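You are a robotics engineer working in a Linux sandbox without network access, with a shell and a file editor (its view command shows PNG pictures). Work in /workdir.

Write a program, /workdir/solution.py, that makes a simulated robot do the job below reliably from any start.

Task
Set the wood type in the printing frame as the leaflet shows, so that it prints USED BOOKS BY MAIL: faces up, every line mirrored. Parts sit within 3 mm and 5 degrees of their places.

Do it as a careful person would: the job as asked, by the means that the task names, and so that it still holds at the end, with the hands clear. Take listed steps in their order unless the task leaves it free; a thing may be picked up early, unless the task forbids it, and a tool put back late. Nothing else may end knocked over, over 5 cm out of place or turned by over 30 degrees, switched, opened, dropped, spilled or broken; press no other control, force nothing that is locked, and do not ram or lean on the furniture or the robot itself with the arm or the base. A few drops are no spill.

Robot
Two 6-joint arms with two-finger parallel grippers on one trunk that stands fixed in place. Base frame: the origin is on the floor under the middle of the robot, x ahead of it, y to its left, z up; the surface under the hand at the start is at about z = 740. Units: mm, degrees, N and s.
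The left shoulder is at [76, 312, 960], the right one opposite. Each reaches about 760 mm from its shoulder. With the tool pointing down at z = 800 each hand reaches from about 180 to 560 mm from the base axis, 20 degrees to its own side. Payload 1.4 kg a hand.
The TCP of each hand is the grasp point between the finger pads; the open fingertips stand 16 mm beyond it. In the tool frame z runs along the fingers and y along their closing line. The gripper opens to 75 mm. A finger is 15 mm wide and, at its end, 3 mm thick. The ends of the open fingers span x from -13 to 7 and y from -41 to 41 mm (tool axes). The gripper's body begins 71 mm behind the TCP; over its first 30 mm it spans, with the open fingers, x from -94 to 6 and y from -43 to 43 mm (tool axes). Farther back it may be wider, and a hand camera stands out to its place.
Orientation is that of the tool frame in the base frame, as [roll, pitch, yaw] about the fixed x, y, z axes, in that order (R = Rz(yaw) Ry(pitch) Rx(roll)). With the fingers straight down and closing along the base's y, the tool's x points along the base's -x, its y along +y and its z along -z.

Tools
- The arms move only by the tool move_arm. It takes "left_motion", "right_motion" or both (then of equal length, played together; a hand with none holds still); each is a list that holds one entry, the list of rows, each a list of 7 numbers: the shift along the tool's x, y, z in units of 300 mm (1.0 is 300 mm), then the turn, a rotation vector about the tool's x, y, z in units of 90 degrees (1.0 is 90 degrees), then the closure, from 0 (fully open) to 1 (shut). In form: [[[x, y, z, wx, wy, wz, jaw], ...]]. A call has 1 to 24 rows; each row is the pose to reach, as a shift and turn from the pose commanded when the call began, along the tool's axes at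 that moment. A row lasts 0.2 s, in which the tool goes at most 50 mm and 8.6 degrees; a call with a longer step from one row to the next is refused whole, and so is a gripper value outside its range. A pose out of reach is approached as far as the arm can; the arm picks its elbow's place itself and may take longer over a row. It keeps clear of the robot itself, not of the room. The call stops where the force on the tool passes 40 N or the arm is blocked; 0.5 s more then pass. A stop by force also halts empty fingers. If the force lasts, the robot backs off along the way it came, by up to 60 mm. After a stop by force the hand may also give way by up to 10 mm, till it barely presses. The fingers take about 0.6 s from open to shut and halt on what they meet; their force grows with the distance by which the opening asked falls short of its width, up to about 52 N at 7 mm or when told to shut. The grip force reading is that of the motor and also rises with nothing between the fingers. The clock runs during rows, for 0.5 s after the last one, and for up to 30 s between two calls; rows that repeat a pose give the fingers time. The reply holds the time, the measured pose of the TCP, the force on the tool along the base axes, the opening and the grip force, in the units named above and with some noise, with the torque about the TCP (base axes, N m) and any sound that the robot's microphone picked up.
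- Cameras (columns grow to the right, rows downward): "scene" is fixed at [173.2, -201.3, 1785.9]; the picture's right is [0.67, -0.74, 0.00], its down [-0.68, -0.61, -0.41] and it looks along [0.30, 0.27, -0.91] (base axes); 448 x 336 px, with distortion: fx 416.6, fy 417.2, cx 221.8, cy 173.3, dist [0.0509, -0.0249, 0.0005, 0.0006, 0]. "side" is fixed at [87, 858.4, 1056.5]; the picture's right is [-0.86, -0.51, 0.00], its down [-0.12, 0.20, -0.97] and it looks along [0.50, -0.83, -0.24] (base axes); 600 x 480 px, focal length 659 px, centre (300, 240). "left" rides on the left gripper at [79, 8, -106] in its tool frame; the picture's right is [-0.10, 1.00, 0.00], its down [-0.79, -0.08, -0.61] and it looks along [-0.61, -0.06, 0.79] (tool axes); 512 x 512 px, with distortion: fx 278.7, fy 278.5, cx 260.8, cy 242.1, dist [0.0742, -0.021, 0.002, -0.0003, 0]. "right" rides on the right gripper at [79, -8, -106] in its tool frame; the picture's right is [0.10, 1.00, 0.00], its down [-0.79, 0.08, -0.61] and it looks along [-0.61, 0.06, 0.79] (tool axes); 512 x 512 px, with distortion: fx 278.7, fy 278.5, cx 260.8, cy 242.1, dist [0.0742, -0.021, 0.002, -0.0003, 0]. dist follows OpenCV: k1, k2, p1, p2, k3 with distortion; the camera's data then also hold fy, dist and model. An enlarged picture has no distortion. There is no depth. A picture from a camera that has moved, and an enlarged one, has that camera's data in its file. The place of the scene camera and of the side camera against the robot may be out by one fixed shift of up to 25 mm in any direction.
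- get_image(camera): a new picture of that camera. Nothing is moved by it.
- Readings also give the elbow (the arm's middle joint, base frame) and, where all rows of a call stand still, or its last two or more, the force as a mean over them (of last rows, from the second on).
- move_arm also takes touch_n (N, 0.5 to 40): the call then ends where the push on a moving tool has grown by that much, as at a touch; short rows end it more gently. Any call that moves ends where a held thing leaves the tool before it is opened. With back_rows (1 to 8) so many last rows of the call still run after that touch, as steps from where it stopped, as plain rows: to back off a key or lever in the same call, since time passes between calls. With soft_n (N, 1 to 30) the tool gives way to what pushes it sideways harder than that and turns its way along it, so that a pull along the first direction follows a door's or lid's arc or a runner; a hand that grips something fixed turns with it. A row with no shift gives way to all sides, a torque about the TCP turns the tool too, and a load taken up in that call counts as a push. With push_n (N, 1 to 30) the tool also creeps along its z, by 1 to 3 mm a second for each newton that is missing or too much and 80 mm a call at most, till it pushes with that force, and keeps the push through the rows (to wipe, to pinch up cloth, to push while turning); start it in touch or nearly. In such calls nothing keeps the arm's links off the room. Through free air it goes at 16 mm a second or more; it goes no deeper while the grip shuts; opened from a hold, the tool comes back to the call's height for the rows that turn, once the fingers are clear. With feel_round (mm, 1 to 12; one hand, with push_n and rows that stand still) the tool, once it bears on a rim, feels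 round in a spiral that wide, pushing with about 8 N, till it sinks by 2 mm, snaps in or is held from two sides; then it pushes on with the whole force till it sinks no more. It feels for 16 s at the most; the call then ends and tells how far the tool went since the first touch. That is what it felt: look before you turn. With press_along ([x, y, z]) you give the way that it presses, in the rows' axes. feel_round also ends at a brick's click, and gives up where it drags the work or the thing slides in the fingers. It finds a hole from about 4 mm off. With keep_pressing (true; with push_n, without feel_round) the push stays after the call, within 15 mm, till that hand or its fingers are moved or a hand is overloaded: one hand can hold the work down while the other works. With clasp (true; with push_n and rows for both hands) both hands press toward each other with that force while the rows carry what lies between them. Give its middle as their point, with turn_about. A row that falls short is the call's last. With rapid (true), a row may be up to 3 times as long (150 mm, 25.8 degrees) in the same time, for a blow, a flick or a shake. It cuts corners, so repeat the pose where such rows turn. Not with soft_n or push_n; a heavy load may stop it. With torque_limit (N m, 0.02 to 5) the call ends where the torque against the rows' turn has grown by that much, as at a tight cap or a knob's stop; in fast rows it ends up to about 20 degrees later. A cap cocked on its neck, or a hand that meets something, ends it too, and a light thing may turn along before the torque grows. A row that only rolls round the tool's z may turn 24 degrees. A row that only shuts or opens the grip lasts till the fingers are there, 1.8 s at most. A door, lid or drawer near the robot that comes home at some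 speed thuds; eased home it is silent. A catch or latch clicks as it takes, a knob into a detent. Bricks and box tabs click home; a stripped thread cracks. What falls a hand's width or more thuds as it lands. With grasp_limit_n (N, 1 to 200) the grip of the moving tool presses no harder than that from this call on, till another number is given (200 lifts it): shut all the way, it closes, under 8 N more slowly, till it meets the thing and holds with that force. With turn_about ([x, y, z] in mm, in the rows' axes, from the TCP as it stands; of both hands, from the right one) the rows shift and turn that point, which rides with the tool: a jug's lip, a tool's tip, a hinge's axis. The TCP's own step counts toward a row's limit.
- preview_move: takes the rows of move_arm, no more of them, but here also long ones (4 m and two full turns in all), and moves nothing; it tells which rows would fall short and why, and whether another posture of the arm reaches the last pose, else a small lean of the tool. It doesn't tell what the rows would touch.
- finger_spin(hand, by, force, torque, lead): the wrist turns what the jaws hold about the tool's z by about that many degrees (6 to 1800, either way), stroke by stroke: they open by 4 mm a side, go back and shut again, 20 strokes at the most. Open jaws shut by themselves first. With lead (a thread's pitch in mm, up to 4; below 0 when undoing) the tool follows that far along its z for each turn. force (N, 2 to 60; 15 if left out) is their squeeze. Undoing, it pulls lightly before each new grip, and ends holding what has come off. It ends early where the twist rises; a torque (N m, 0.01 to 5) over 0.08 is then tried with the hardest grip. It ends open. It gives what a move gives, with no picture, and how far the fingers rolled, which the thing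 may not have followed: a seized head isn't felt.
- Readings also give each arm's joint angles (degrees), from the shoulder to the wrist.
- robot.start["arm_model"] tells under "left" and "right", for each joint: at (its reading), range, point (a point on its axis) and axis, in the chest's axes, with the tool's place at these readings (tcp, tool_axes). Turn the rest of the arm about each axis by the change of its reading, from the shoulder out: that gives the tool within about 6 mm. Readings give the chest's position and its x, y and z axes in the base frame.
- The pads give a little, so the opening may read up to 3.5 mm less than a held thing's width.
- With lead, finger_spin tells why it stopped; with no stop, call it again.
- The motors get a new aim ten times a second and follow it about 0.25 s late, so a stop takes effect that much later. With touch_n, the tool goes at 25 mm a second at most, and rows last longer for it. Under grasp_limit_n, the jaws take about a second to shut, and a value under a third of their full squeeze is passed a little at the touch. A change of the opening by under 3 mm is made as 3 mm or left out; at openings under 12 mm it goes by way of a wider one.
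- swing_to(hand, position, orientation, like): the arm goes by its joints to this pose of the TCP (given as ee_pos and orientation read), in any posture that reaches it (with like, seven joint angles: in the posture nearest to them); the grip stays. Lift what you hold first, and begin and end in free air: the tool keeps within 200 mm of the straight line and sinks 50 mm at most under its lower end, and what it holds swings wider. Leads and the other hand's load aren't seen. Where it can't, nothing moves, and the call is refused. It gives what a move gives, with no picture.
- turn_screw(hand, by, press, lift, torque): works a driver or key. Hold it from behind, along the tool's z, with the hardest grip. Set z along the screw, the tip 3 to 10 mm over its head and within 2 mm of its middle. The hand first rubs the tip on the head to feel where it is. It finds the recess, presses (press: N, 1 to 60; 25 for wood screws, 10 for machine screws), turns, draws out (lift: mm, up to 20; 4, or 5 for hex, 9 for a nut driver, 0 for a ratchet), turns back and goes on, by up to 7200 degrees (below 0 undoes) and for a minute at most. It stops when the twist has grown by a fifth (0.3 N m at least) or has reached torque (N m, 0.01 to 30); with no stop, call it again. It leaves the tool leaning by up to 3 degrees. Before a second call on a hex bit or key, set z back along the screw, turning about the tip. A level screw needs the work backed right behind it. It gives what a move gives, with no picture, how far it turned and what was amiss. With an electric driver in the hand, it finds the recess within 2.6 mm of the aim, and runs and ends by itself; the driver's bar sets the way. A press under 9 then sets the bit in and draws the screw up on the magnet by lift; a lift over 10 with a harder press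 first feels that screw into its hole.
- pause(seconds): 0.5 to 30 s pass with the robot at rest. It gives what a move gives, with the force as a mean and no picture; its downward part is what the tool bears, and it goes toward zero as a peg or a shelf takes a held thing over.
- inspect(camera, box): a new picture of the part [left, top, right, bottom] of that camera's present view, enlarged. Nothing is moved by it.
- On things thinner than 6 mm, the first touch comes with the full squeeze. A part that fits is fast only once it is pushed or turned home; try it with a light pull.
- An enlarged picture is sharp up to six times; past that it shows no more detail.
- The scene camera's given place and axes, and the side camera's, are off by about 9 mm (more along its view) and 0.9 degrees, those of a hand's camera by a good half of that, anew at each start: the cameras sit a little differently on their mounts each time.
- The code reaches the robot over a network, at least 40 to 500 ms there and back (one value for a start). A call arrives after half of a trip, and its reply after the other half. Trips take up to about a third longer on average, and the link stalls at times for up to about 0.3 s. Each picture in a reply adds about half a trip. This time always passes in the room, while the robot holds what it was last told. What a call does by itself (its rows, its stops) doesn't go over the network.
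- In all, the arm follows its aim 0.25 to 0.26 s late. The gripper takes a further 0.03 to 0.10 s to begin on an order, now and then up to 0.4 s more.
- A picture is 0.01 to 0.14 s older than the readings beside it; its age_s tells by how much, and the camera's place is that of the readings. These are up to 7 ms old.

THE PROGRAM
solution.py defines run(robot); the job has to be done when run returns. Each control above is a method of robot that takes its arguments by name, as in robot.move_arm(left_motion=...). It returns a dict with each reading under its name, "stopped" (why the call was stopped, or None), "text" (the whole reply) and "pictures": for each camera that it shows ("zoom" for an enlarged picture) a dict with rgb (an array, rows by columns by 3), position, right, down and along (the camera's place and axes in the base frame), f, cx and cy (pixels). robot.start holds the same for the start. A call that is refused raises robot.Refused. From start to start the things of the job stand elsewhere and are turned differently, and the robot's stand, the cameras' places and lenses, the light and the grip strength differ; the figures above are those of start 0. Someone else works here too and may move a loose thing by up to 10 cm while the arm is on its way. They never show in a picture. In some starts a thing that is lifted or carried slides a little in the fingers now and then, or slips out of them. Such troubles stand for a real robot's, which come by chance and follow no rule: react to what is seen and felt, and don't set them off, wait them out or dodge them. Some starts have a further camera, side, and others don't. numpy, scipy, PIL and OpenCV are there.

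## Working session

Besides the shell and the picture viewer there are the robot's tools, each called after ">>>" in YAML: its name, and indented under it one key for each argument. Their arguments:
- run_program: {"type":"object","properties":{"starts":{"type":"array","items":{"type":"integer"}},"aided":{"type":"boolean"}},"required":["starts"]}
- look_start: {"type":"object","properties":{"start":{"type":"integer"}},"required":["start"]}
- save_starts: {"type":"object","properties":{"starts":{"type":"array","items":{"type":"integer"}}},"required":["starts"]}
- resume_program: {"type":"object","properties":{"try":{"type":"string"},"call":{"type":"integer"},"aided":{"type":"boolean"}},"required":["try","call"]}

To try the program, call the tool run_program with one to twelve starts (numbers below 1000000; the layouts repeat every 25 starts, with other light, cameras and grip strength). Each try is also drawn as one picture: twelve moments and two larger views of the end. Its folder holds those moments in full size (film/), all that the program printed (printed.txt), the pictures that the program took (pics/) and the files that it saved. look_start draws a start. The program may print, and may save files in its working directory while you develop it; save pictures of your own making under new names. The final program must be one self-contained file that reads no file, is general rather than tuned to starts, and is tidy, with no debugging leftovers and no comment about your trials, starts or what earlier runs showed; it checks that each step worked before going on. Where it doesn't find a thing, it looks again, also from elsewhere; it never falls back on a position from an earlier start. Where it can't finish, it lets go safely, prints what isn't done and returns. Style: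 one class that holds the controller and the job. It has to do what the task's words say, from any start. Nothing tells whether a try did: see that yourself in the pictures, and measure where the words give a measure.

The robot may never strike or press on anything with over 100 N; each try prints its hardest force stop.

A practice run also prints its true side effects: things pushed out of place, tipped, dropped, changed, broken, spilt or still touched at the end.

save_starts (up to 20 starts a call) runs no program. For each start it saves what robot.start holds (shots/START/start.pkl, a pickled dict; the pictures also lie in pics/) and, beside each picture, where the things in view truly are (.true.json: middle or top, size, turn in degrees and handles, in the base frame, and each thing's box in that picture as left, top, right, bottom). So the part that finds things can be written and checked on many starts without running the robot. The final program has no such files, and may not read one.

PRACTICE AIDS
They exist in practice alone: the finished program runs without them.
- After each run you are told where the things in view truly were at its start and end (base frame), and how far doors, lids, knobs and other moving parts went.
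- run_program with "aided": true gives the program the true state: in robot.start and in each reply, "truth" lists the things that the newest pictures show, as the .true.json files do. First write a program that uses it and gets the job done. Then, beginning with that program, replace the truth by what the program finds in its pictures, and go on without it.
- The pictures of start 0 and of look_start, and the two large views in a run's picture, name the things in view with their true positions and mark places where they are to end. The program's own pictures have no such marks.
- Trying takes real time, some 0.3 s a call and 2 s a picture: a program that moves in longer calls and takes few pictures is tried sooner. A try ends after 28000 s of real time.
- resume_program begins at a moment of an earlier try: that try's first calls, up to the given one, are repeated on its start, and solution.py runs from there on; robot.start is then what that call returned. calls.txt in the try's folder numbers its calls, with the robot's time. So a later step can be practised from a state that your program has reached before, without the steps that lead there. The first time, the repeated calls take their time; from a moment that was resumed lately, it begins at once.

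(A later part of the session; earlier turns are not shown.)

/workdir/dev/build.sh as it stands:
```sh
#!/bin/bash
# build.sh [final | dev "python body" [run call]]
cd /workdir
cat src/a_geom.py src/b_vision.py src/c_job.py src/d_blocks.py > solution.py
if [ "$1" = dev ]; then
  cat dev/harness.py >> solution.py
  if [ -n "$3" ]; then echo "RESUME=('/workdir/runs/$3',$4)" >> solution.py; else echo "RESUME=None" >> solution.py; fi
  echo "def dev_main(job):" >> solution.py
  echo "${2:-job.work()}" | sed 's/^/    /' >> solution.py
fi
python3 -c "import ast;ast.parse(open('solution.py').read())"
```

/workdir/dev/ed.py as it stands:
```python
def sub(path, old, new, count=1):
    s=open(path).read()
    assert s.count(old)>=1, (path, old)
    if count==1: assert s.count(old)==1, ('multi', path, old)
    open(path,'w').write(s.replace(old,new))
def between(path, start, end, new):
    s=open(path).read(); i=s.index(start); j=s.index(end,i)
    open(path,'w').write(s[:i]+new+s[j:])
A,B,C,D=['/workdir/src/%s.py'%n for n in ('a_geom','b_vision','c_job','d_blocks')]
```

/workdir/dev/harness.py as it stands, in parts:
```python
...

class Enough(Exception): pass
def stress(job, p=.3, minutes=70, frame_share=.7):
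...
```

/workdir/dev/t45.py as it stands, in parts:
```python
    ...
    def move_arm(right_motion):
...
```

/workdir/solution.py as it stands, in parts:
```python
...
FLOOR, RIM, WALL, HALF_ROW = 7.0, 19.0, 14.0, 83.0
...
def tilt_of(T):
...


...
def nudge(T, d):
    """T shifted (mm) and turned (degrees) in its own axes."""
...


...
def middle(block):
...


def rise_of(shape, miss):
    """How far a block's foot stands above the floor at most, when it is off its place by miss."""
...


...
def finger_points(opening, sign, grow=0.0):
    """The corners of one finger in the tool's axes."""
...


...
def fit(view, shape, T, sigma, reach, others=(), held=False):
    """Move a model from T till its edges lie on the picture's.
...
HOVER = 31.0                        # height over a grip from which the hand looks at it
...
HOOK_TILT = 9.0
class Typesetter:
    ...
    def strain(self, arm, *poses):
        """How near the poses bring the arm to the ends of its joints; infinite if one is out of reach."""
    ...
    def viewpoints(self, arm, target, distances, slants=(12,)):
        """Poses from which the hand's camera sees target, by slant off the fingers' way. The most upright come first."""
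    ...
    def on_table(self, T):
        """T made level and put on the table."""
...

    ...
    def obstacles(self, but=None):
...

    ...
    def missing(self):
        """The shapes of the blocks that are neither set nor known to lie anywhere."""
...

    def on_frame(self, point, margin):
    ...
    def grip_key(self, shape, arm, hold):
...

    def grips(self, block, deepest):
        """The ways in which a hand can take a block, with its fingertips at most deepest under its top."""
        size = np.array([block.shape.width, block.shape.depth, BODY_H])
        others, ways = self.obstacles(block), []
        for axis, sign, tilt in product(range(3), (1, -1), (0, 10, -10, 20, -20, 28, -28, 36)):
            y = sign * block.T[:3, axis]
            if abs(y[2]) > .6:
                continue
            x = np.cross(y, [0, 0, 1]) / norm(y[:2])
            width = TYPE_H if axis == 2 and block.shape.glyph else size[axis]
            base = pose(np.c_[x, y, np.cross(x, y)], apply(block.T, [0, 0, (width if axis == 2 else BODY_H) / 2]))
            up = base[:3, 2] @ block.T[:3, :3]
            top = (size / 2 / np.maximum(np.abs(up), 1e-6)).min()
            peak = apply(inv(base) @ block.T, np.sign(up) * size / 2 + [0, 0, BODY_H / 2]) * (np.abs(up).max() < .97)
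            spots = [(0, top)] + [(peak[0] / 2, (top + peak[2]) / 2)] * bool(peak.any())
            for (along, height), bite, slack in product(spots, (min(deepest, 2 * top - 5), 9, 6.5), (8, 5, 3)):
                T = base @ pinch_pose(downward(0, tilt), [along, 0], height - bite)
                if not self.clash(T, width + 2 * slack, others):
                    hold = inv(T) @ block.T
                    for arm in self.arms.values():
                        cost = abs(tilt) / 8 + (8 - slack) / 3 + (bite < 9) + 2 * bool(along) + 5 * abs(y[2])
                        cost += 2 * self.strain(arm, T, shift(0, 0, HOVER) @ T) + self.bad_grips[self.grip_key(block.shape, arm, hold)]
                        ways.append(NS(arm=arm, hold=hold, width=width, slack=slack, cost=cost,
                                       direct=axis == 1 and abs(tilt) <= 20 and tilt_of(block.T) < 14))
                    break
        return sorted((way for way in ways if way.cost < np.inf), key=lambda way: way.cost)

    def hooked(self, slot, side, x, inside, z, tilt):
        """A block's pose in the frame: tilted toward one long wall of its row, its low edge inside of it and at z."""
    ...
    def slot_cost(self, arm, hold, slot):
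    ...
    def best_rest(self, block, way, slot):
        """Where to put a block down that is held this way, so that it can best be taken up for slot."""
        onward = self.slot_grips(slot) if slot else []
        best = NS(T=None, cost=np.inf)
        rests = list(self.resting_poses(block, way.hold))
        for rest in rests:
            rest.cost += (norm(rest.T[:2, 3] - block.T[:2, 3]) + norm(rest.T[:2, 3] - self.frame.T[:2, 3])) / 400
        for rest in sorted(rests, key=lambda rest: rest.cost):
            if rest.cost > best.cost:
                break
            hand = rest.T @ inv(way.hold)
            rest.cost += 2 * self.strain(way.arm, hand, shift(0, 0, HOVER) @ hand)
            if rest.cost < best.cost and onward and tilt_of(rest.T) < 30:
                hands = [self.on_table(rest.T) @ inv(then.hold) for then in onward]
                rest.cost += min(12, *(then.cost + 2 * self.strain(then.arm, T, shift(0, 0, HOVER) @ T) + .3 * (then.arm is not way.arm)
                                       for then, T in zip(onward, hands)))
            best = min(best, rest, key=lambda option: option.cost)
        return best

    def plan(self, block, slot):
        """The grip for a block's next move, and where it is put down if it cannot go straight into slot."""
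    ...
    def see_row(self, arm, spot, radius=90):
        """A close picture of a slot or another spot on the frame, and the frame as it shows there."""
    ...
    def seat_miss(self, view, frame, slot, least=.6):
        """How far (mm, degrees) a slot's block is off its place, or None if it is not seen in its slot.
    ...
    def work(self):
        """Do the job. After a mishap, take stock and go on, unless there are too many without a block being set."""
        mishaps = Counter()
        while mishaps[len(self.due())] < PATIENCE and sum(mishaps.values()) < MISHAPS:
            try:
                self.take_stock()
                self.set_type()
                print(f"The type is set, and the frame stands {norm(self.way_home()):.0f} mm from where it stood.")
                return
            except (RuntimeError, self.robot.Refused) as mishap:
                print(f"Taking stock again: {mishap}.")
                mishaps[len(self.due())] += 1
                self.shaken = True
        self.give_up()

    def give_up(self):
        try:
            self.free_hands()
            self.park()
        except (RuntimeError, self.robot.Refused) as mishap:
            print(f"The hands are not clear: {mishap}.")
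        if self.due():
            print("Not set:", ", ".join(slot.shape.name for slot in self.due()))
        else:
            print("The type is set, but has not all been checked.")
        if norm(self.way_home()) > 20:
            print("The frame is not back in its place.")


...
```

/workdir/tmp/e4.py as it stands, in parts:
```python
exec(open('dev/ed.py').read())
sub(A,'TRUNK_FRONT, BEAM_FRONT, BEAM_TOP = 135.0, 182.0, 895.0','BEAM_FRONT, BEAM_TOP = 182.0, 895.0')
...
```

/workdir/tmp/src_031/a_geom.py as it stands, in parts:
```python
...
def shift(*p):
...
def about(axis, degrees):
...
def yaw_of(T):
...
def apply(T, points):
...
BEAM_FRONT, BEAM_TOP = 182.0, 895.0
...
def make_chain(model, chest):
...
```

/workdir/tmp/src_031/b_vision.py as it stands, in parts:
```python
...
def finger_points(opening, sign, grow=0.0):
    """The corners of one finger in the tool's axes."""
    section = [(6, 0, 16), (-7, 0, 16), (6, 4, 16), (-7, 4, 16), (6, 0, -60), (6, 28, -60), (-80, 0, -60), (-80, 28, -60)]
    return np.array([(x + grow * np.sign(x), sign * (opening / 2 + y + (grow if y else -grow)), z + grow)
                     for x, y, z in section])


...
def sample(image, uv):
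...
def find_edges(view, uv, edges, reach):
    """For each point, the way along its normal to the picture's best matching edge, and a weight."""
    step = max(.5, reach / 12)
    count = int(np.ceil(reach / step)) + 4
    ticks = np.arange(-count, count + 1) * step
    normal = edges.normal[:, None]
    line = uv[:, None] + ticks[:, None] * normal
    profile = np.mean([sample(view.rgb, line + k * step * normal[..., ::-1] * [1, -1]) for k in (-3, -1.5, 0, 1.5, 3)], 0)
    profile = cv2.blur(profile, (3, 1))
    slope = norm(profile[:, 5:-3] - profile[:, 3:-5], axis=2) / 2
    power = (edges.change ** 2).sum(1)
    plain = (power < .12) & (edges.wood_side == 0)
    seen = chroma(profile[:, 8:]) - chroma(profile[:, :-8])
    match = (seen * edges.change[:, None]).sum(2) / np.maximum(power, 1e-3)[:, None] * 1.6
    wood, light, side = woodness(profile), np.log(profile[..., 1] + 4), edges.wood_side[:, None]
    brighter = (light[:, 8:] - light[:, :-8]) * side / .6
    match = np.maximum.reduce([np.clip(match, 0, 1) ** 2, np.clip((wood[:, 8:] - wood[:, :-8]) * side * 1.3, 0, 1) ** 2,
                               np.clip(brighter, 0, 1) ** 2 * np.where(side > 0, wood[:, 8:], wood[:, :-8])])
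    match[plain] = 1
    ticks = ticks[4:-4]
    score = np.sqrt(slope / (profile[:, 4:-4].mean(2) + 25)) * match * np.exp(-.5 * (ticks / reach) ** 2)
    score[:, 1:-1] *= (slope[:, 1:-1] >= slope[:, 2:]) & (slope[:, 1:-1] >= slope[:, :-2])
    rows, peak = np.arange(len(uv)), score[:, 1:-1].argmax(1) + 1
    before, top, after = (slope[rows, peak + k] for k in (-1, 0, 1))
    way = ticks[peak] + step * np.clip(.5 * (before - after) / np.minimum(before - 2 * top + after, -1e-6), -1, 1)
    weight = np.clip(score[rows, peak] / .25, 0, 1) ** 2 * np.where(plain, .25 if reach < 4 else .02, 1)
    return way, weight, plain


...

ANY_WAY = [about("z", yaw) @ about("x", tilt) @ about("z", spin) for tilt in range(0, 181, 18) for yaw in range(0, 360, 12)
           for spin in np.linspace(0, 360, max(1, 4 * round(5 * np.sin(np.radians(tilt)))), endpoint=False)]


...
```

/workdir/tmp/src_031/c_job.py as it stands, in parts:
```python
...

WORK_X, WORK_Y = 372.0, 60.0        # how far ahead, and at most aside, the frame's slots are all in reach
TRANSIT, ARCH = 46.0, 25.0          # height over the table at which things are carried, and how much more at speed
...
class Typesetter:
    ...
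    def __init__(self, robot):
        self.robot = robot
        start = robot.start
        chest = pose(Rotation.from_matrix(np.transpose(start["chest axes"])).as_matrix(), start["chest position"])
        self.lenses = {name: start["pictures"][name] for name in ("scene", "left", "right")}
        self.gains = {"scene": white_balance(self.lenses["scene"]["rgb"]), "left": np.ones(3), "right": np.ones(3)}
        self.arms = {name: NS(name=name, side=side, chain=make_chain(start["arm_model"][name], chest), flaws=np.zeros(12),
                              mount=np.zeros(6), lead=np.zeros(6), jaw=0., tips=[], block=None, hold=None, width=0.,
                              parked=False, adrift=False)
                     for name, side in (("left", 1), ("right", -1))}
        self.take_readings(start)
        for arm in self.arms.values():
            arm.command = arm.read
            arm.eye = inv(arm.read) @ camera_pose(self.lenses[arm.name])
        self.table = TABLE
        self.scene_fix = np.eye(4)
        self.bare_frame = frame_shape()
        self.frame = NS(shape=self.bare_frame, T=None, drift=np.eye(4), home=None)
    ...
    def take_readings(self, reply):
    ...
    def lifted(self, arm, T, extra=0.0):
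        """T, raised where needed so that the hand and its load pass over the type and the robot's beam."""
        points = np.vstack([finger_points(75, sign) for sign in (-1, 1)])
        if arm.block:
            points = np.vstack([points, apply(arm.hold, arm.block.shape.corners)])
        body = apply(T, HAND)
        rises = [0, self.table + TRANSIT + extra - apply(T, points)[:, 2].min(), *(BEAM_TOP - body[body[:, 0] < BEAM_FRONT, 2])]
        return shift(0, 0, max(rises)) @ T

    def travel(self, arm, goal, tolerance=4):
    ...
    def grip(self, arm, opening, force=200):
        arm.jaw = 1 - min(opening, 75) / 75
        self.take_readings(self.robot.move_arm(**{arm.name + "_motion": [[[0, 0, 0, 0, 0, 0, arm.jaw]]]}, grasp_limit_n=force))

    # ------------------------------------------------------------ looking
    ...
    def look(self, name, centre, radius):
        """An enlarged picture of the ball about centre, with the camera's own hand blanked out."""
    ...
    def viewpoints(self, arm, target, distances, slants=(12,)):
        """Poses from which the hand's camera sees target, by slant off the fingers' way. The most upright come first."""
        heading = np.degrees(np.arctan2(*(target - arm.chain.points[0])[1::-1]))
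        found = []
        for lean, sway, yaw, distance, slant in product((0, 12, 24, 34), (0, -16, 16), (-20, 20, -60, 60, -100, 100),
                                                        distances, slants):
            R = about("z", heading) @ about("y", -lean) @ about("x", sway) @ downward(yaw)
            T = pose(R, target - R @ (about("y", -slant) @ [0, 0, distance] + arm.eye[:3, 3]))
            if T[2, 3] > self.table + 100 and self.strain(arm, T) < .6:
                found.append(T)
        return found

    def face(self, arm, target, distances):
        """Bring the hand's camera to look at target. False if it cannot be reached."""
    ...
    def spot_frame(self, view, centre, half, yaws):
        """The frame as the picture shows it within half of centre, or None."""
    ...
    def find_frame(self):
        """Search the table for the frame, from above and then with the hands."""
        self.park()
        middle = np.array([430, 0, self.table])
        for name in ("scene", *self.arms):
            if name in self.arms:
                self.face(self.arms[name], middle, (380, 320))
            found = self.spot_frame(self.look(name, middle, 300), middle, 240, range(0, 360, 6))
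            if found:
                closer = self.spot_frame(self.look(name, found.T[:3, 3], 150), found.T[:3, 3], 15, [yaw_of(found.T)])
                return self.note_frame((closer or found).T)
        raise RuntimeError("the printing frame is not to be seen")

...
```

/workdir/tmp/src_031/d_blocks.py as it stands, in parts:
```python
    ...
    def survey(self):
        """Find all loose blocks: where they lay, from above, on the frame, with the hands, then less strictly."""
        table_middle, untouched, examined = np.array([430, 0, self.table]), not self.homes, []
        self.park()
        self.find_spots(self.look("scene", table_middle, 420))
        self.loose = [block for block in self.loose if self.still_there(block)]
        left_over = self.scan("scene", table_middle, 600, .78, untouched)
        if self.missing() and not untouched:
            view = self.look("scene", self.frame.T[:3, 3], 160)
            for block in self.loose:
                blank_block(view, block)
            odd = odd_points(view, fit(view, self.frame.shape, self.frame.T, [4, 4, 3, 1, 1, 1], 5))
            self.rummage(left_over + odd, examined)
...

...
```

```bash
cd /workdir && python3 - <<'EOF'
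exec(open('dev/ed.py').read())
sub(B, "    section = [(6, 0, 16), (-7, 0, 16), (6, 4, 16), (-7, 4, 16), (6, 0, -60), (6, 28, -60), (-80, 0, -60), (-80, 28, -60)]\n",
       "    section = [*product((6, -7), (0, 4), (16,)), *product((6, -80), (0, 28), (-60,))]\n")
sub(B, """    profile = np.mean([sample(view.rgb, line + k * step * normal[..., ::-1] * [1, -1]) for k in (-3, -1.5, 0, 1.5, 3)], 0)
    profile = cv2.blur(profile, (3, 1))
""", """    along = step * normal[..., ::-1] * [1, -1]
    profile = cv2.blur(np.mean([sample(view.rgb, line + k * along) for k in (-3, -1.5, 0, 1.5, 3)], 0), (3, 1))
""")
sub(B, """ANY_WAY = [about("z", yaw) @ about("x", tilt) @ about("z", spin) for tilt in range(0, 181, 18) for yaw in range(0, 360, 12)
""", """ANY_WAY = [about("z", yaw) @ about("x", tilt) @ about("z", spin)
           for tilt in range(0, 181, 18) for yaw in range(0, 360, 12)
""")
sub(C, """        self.arms = {name: NS(name=name, side=side, chain=make_chain(start["arm_model"][name], chest), flaws=np.zeros(12),
                              mount=np.zeros(6), lead=np.zeros(6), jaw=0., tips=[], block=None, hold=None, width=0.,
                              parked=False, adrift=False)
""", """        self.arms = {name: NS(name=name, side=side, chain=make_chain(start["arm_model"][name], chest),
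                              flaws=np.zeros(12), mount=np.zeros(6), lead=np.zeros(6), jaw=0., tips=[],
                              block=None, hold=None, width=0., parked=False, adrift=False)
""")
sub(C, """        rises = [0, self.table + TRANSIT + extra - apply(T, points)[:, 2].min(), *(BEAM_TOP - body[body[:, 0] < BEAM_FRONT, 2])]
        return shift(0, 0, max(rises)) @ T
""", """        over_type = self.table + TRANSIT + extra - apply(T, points)[:, 2].min()
        over_beam = BEAM_TOP - body[body[:, 0] < BEAM_FRONT, 2]
        return shift(0, 0, max(0, over_type, *over_beam)) @ T
""")
sub(C, """        self.take_readings(self.robot.move_arm(**{arm.name + "_motion": [[[0, 0, 0, 0, 0, 0, arm.jaw]]]}, grasp_limit_n=force))
""", """        row = [0, 0, 0, 0, 0, 0, arm.jaw]
        self.take_readings(self.robot.move_arm(**{arm.name + "_motion": [[row]]}, grasp_limit_n=force))
""")
sub(C, """        for lean, sway, yaw, distance, slant in product((0, 12, 24, 34), (0, -16, 16), (-20, 20, -60, 60, -100, 100),
                                                        distances, slants):
""", """        leans, sways, yaws = (0, 12, 24, 34), (0, -16, 16), (-20, 20, -60, 60, -100, 100)
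        for lean, sway, yaw, distance, slant in product(leans, sways, yaws, distances, slants):
""")
sub(C, """Poses from which the hand's camera sees target, by slant off the fingers' way. The most upright come first.""",
       """Poses from which the hand's camera sees target, by slant off the fingers' way; the most upright first.""")
sub(C, """        middle = np.array([430, 0, self.table])
        for name in ("scene", *self.arms):
            if name in self.arms:
                self.face(self.arms[name], middle, (380, 320))
            found = self.spot_frame(self.look(name, middle, 300), middle, 240, range(0, 360, 6))
""", """        centre = np.array([TABLE_X, 0, self.table])
        for name in ("scene", *self.arms):
            if name in self.arms:
                self.face(self.arms[name], centre, (380, 320))
            found = self.spot_frame(self.look(name, centre, 300), centre, 240, range(0, 360, 6))
""")
sub(C, """                closer = self.spot_frame(self.look(name, found.T[:3, 3], 150), found.T[:3, 3], 15, [yaw_of(found.T)])
""", """                place = found.T[:3, 3]
                closer = self.spot_frame(self.look(name, place, 150), place, 15, [yaw_of(found.T)])
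""")
sub(C, """WORK_X, WORK_Y = 372.0""", """TABLE_X = 430.0                     # how far ahead the middle of the searched area lies
WORK_X, WORK_Y = 372.0""")
sub(D, "np.array([430, 0, self.table]), not self.homes", "np.array([TABLE_X, 0, self.table]), not self.homes")
EOF
for f in src/c_job.py src/d_blocks.py; do awk 'length>120 {print FILENAME": "FNR": "$0}' $f; done
```

```text
src/d_blocks.py: 8:         return self.loose + [NS(shape=slot.shape, T=self.frame.T @ slot.seat) for slot in self.slots if slot.seat is not None]
src/d_blocks.py: 29:         """Add a block to the loose ones, unless one is known at its place. One that lies in its slot is to be pressed."""
src/d_blocks.py: 73:         options = [(T, (apply(T, arm.eye[:3, 3]) - centre) / 230) for T in self.viewpoints(arm, centre, (230,), (30, 12))]
src/d_blocks.py: 101:             if self.missing() and all(norm((point - other)[:2]) > 22 for other in examined + list(map(middle, self.loose))):
src/d_blocks.py: 106:         found = fit(self.look("scene", middle(block), 60), block.shape, block.T, [5, 5, 3, 1, 1, 5], 4, self.obstacles(block))
src/d_blocks.py: 184:                         cost += 2 * self.strain(arm, T, shift(0, 0, HOVER) @ T) + self.bad_grips[self.grip_key(block.shape, arm, hold)]
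src/d_blocks.py: 196:         seats = (self.hooked(slot, side, slot.x, 0, z, tilt) for z, tilt in ((FLOOR, 0), (RIM, HOOK_TILT), (TRANSIT, HOOK_TILT)))
src/d_blocks.py: 207:             cost = abs(tilt) / 8 + self.slot_cost(arm, hold, slot) + self.bad_grips[self.grip_key(slot.shape, arm, hold)]
src/d_blocks.py: 240:                 rest.cost += min(12, *(then.cost + 2 * self.strain(then.arm, T, shift(0, 0, HOVER) @ T) + .3 * (then.arm is not way.arm)
src/d_blocks.py: 353:         guesses = [(self.frame.T @ self.frame.drift, 1.5)] + [(self.frame.T @ shift(x, y, 0), reach) for x, y, reach in starts]
src/d_blocks.py: 405:             steps = [(3, RIM + 3, HOOK_TILT), (3, RIM - 2.5, HOOK_TILT), (-4, RIM - 2.5, HOOK_TILT), (-4, RIM - 4, 0), (-3, depth, 0)]
src/d_blocks.py: 450:             starts = [nudge(T, [0, 0, rise, tilt, 0, 0]) for T in starts[:2] for rise, tilt in ((3, 0), (6, 0), (4, 4), (4, -4))]
src/d_blocks.py: 483:                 miss = min(miss, self.seat_miss(*self.see_row(arm, slot), slot), key=lambda seen: rise_of(slot.shape, seen))
src/d_blocks.py: 513:         return sorted((block for block in self.loose if self.on_frame(middle(block), 25)), key=lambda block: -middle(block)[2])
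src/d_blocks.py: 525:         moves = [(block, self.plan(block, slot if block.shape is slot.shape and len(strays) < 2 else None)) for block in blocks]
```

```bash
cd /workdir && python3 - <<'EOF'
exec(open('dev/ed.py').read())
sub(D, """        return self.loose + [NS(shape=slot.shape, T=self.frame.T @ slot.seat) for slot in self.slots if slot.seat is not None]
""", """        filled = [slot for slot in self.slots if slot.seat is not None]
        return self.loose + [NS(shape=slot.shape, T=self.frame.T @ slot.seat) for slot in filled]
""")
sub(D, """Add a block to the loose ones, unless one is known at its place. One that lies in its slot is to be pressed.""",
       """Add a block to the loose ones, unless one is known at its place. One in its slot is to be pressed.""")
sub(D, """        options = [(T, (apply(T, arm.eye[:3, 3]) - centre) / 230) for T in self.viewpoints(arm, centre, (230,), (30, 12))]
""", """        postures = self.viewpoints(arm, centre, (230,), (30, 12))
        options = [(T, (apply(T, arm.eye[:3, 3]) - centre) / 230) for T in postures]
""")
sub(D, """            if self.missing() and all(norm((point - other)[:2]) > 22 for other in examined + list(map(middle, self.loose))):
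""", """            known = examined + [middle(block) for block in self.loose]
            if self.missing() and all(norm((point - other)[:2]) > 22 for other in known):
""")
sub(D, """        found = fit(self.look("scene", middle(block), 60), block.shape, block.T, [5, 5, 3, 1, 1, 5], 4, self.obstacles(block))
""", """        view = self.look("scene", middle(block), 60)
        found = fit(view, block.shape, block.T, [5, 5, 3, 1, 1, 5], 4, self.obstacles(block))
""")
sub(D, """                        cost += 2 * self.strain(arm, T, shift(0, 0, HOVER) @ T) + self.bad_grips[self.grip_key(block.shape, arm, hold)]
""", """                        cost += self.table_cost(arm, T) + self.bad_grips[self.grip_key(block.shape, arm, hold)]
""")
sub(D, """    def grips(self, block, deepest):
""", """    def table_cost(self, arm, T):
        \"\"\"How hard it is for the hand to come down to T.\"\"\"
        return 2 * self.strain(arm, T, shift(0, 0, HOVER) @ T)

    def grips(self, block, deepest):
""")
sub(D, """            hand = rest.T @ inv(way.hold)
            rest.cost += 2 * self.strain(way.arm, hand, shift(0, 0, HOVER) @ hand)
            if rest.cost < best.cost and onward and tilt_of(rest.T) < 30:
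                hands = [self.on_table(rest.T) @ inv(then.hold) for then in onward]
                rest.cost += min(12, *(then.cost + 2 * self.strain(then.arm, T, shift(0, 0, HOVER) @ T) + .3 * (then.arm is not way.arm)
                                       for then, T in zip(onward, hands)))
""", """            rest.cost += self.table_cost(way.arm, rest.T @ inv(way.hold))
            if rest.cost < best.cost and onward and tilt_of(rest.T) < 30:
                rest.cost += min(12, *(then.cost + self.table_cost(then.arm, self.on_table(rest.T) @ inv(then.hold))
                                       + .3 * (then.arm is not way.arm) for then in onward))
""")
sub(D, """        seats = (self.hooked(slot, side, slot.x, 0, z, tilt) for z, tilt in ((FLOOR, 0), (RIM, HOOK_TILT), (TRANSIT, HOOK_TILT)))
""", """        stages = (FLOOR, 0), (RIM, HOOK_TILT), (TRANSIT, HOOK_TILT)
        seats = [self.hooked(slot, side, slot.x, 0, z, tilt) for z, tilt in stages]
""")
sub(D, """            cost = abs(tilt) / 8 + self.slot_cost(arm, hold, slot) + self.bad_grips[self.grip_key(slot.shape, arm, hold)]
            ways.append(NS(arm=arm, hold=hold, cost=cost))
""", """            failures = self.bad_grips[self.grip_key(slot.shape, arm, hold)]
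            ways.append(NS(arm=arm, hold=hold, cost=abs(tilt) / 8 + self.slot_cost(arm, hold, slot) + failures))
""")
sub(D, """        guesses = [(self.frame.T @ self.frame.drift, 1.5)] + [(self.frame.T @ shift(x, y, 0), reach) for x, y, reach in starts]
""", """        guesses = [(self.frame.T @ self.frame.drift, 1.5)]
        guesses += [(self.frame.T @ shift(x, y, 0), reach) for x, y, reach in starts]
""")
sub(D, """            steps = [(3, RIM + 3, HOOK_TILT), (3, RIM - 2.5, HOOK_TILT), (-4, RIM - 2.5, HOOK_TILT), (-4, RIM - 4, 0), (-3, depth, 0)]
""", """            steps = [(3, RIM + 3, HOOK_TILT), (3, RIM - 2.5, HOOK_TILT), (-4, RIM - 2.5, HOOK_TILT),
                     (-4, RIM - 4, 0), (-3, depth, 0)]
""")
sub(D, """            starts = [nudge(T, [0, 0, rise, tilt, 0, 0]) for T in starts[:2] for rise, tilt in ((3, 0), (6, 0), (4, 4), (4, -4))]
""", """            starts = [nudge(T, [0, 0, rise, tilt, 0, 0])
                      for T in starts[:2] for rise, tilt in ((3, 0), (6, 0), (4, 4), (4, -4))]
""")
sub(D, """                miss = min(miss, self.seat_miss(*self.see_row(arm, slot), slot), key=lambda seen: rise_of(slot.shape, seen))
""", """                seen = self.seat_miss(*self.see_row(arm, slot), slot)
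                miss = min(miss, seen, key=lambda each: rise_of(slot.shape, each))
""")
sub(D, """        return sorted((block for block in self.loose if self.on_frame(middle(block), 25)), key=lambda block: -middle(block)[2])
""", """        blocks = [block for block in self.loose if self.on_frame(middle(block), 25)]
        return sorted(blocks, key=lambda block: -middle(block)[2])
""")
sub(D, """        moves = [(block, self.plan(block, slot if block.shape is slot.shape and len(strays) < 2 else None)) for block in blocks]
""", """        moves = [(block, self.plan(block, slot if block.shape is slot.shape and len(strays) < 2 else None))
                 for block in blocks]
""")
sub(D, """            except (RuntimeError, self.robot.Refused) as mishap:
                print(f"Taking stock""", """            except Exception as mishap:
                print(f"Taking stock""")
sub(D, """        except (RuntimeError, self.robot.Refused) as mishap:
            print(f"The hands are not""", """        except Exception as mishap:
            print(f"The hands are not""")
sub(D, """    def give_up(self):
""", """    def give_up(self):
        \"\"\"Let go, clear the hands and tell what is left undone.\"\"\"
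""")
EOF
dev/build.sh && awk 'length>120' solution.py | wc -l; wc -l solution.py; python3 -c "
import solution as s, numpy as np
print(s.finger_points(40,1,1.5))"; diff <(cat tmp/src_031/*.py) <(cat src/*.py) | grep -c '^[<>]'
```

```text
0
1809 solution.py
[[  7.5  18.5  17.5]
 [  7.5  25.5  17.5]
 [ -8.5  18.5  17.5]
 [ -8.5  25.5  17.5]
 [  7.5  18.5 -58.5]
 [  7.5  49.5 -58.5]
 [-81.5  18.5 -58.5]
 [-81.5  49.5 -58.5]]
99
```

```bash
cd /workdir && sed -i 's/^class Enough(Exception): pass/class Enough(BaseException): pass/' dev/harness.py && grep -n 'LAST' dev/harness.py | head -3; cp -r src tmp/src_032 && dev/build.sh dev 'stress(job, p=.12, minutes=70)' && tail -4 solution.py && rm -rf runs/0[01]*/v runs/0[01]*/pics 2>/dev/null; du -sh runs
```

```text
132:        if arm.block and self.holding(arm) and rng.random() < p and P.n - LAST[0] > 5:
145:                    self.grip(arm, arm.width + 8); self.grip(arm, 0); LAST[0] = P.n
151:LAST = [0]
LAST = [0]
RESUME=None
def dev_main(job):
    stress(job, p=.12, minutes=70)
16G	runs
```

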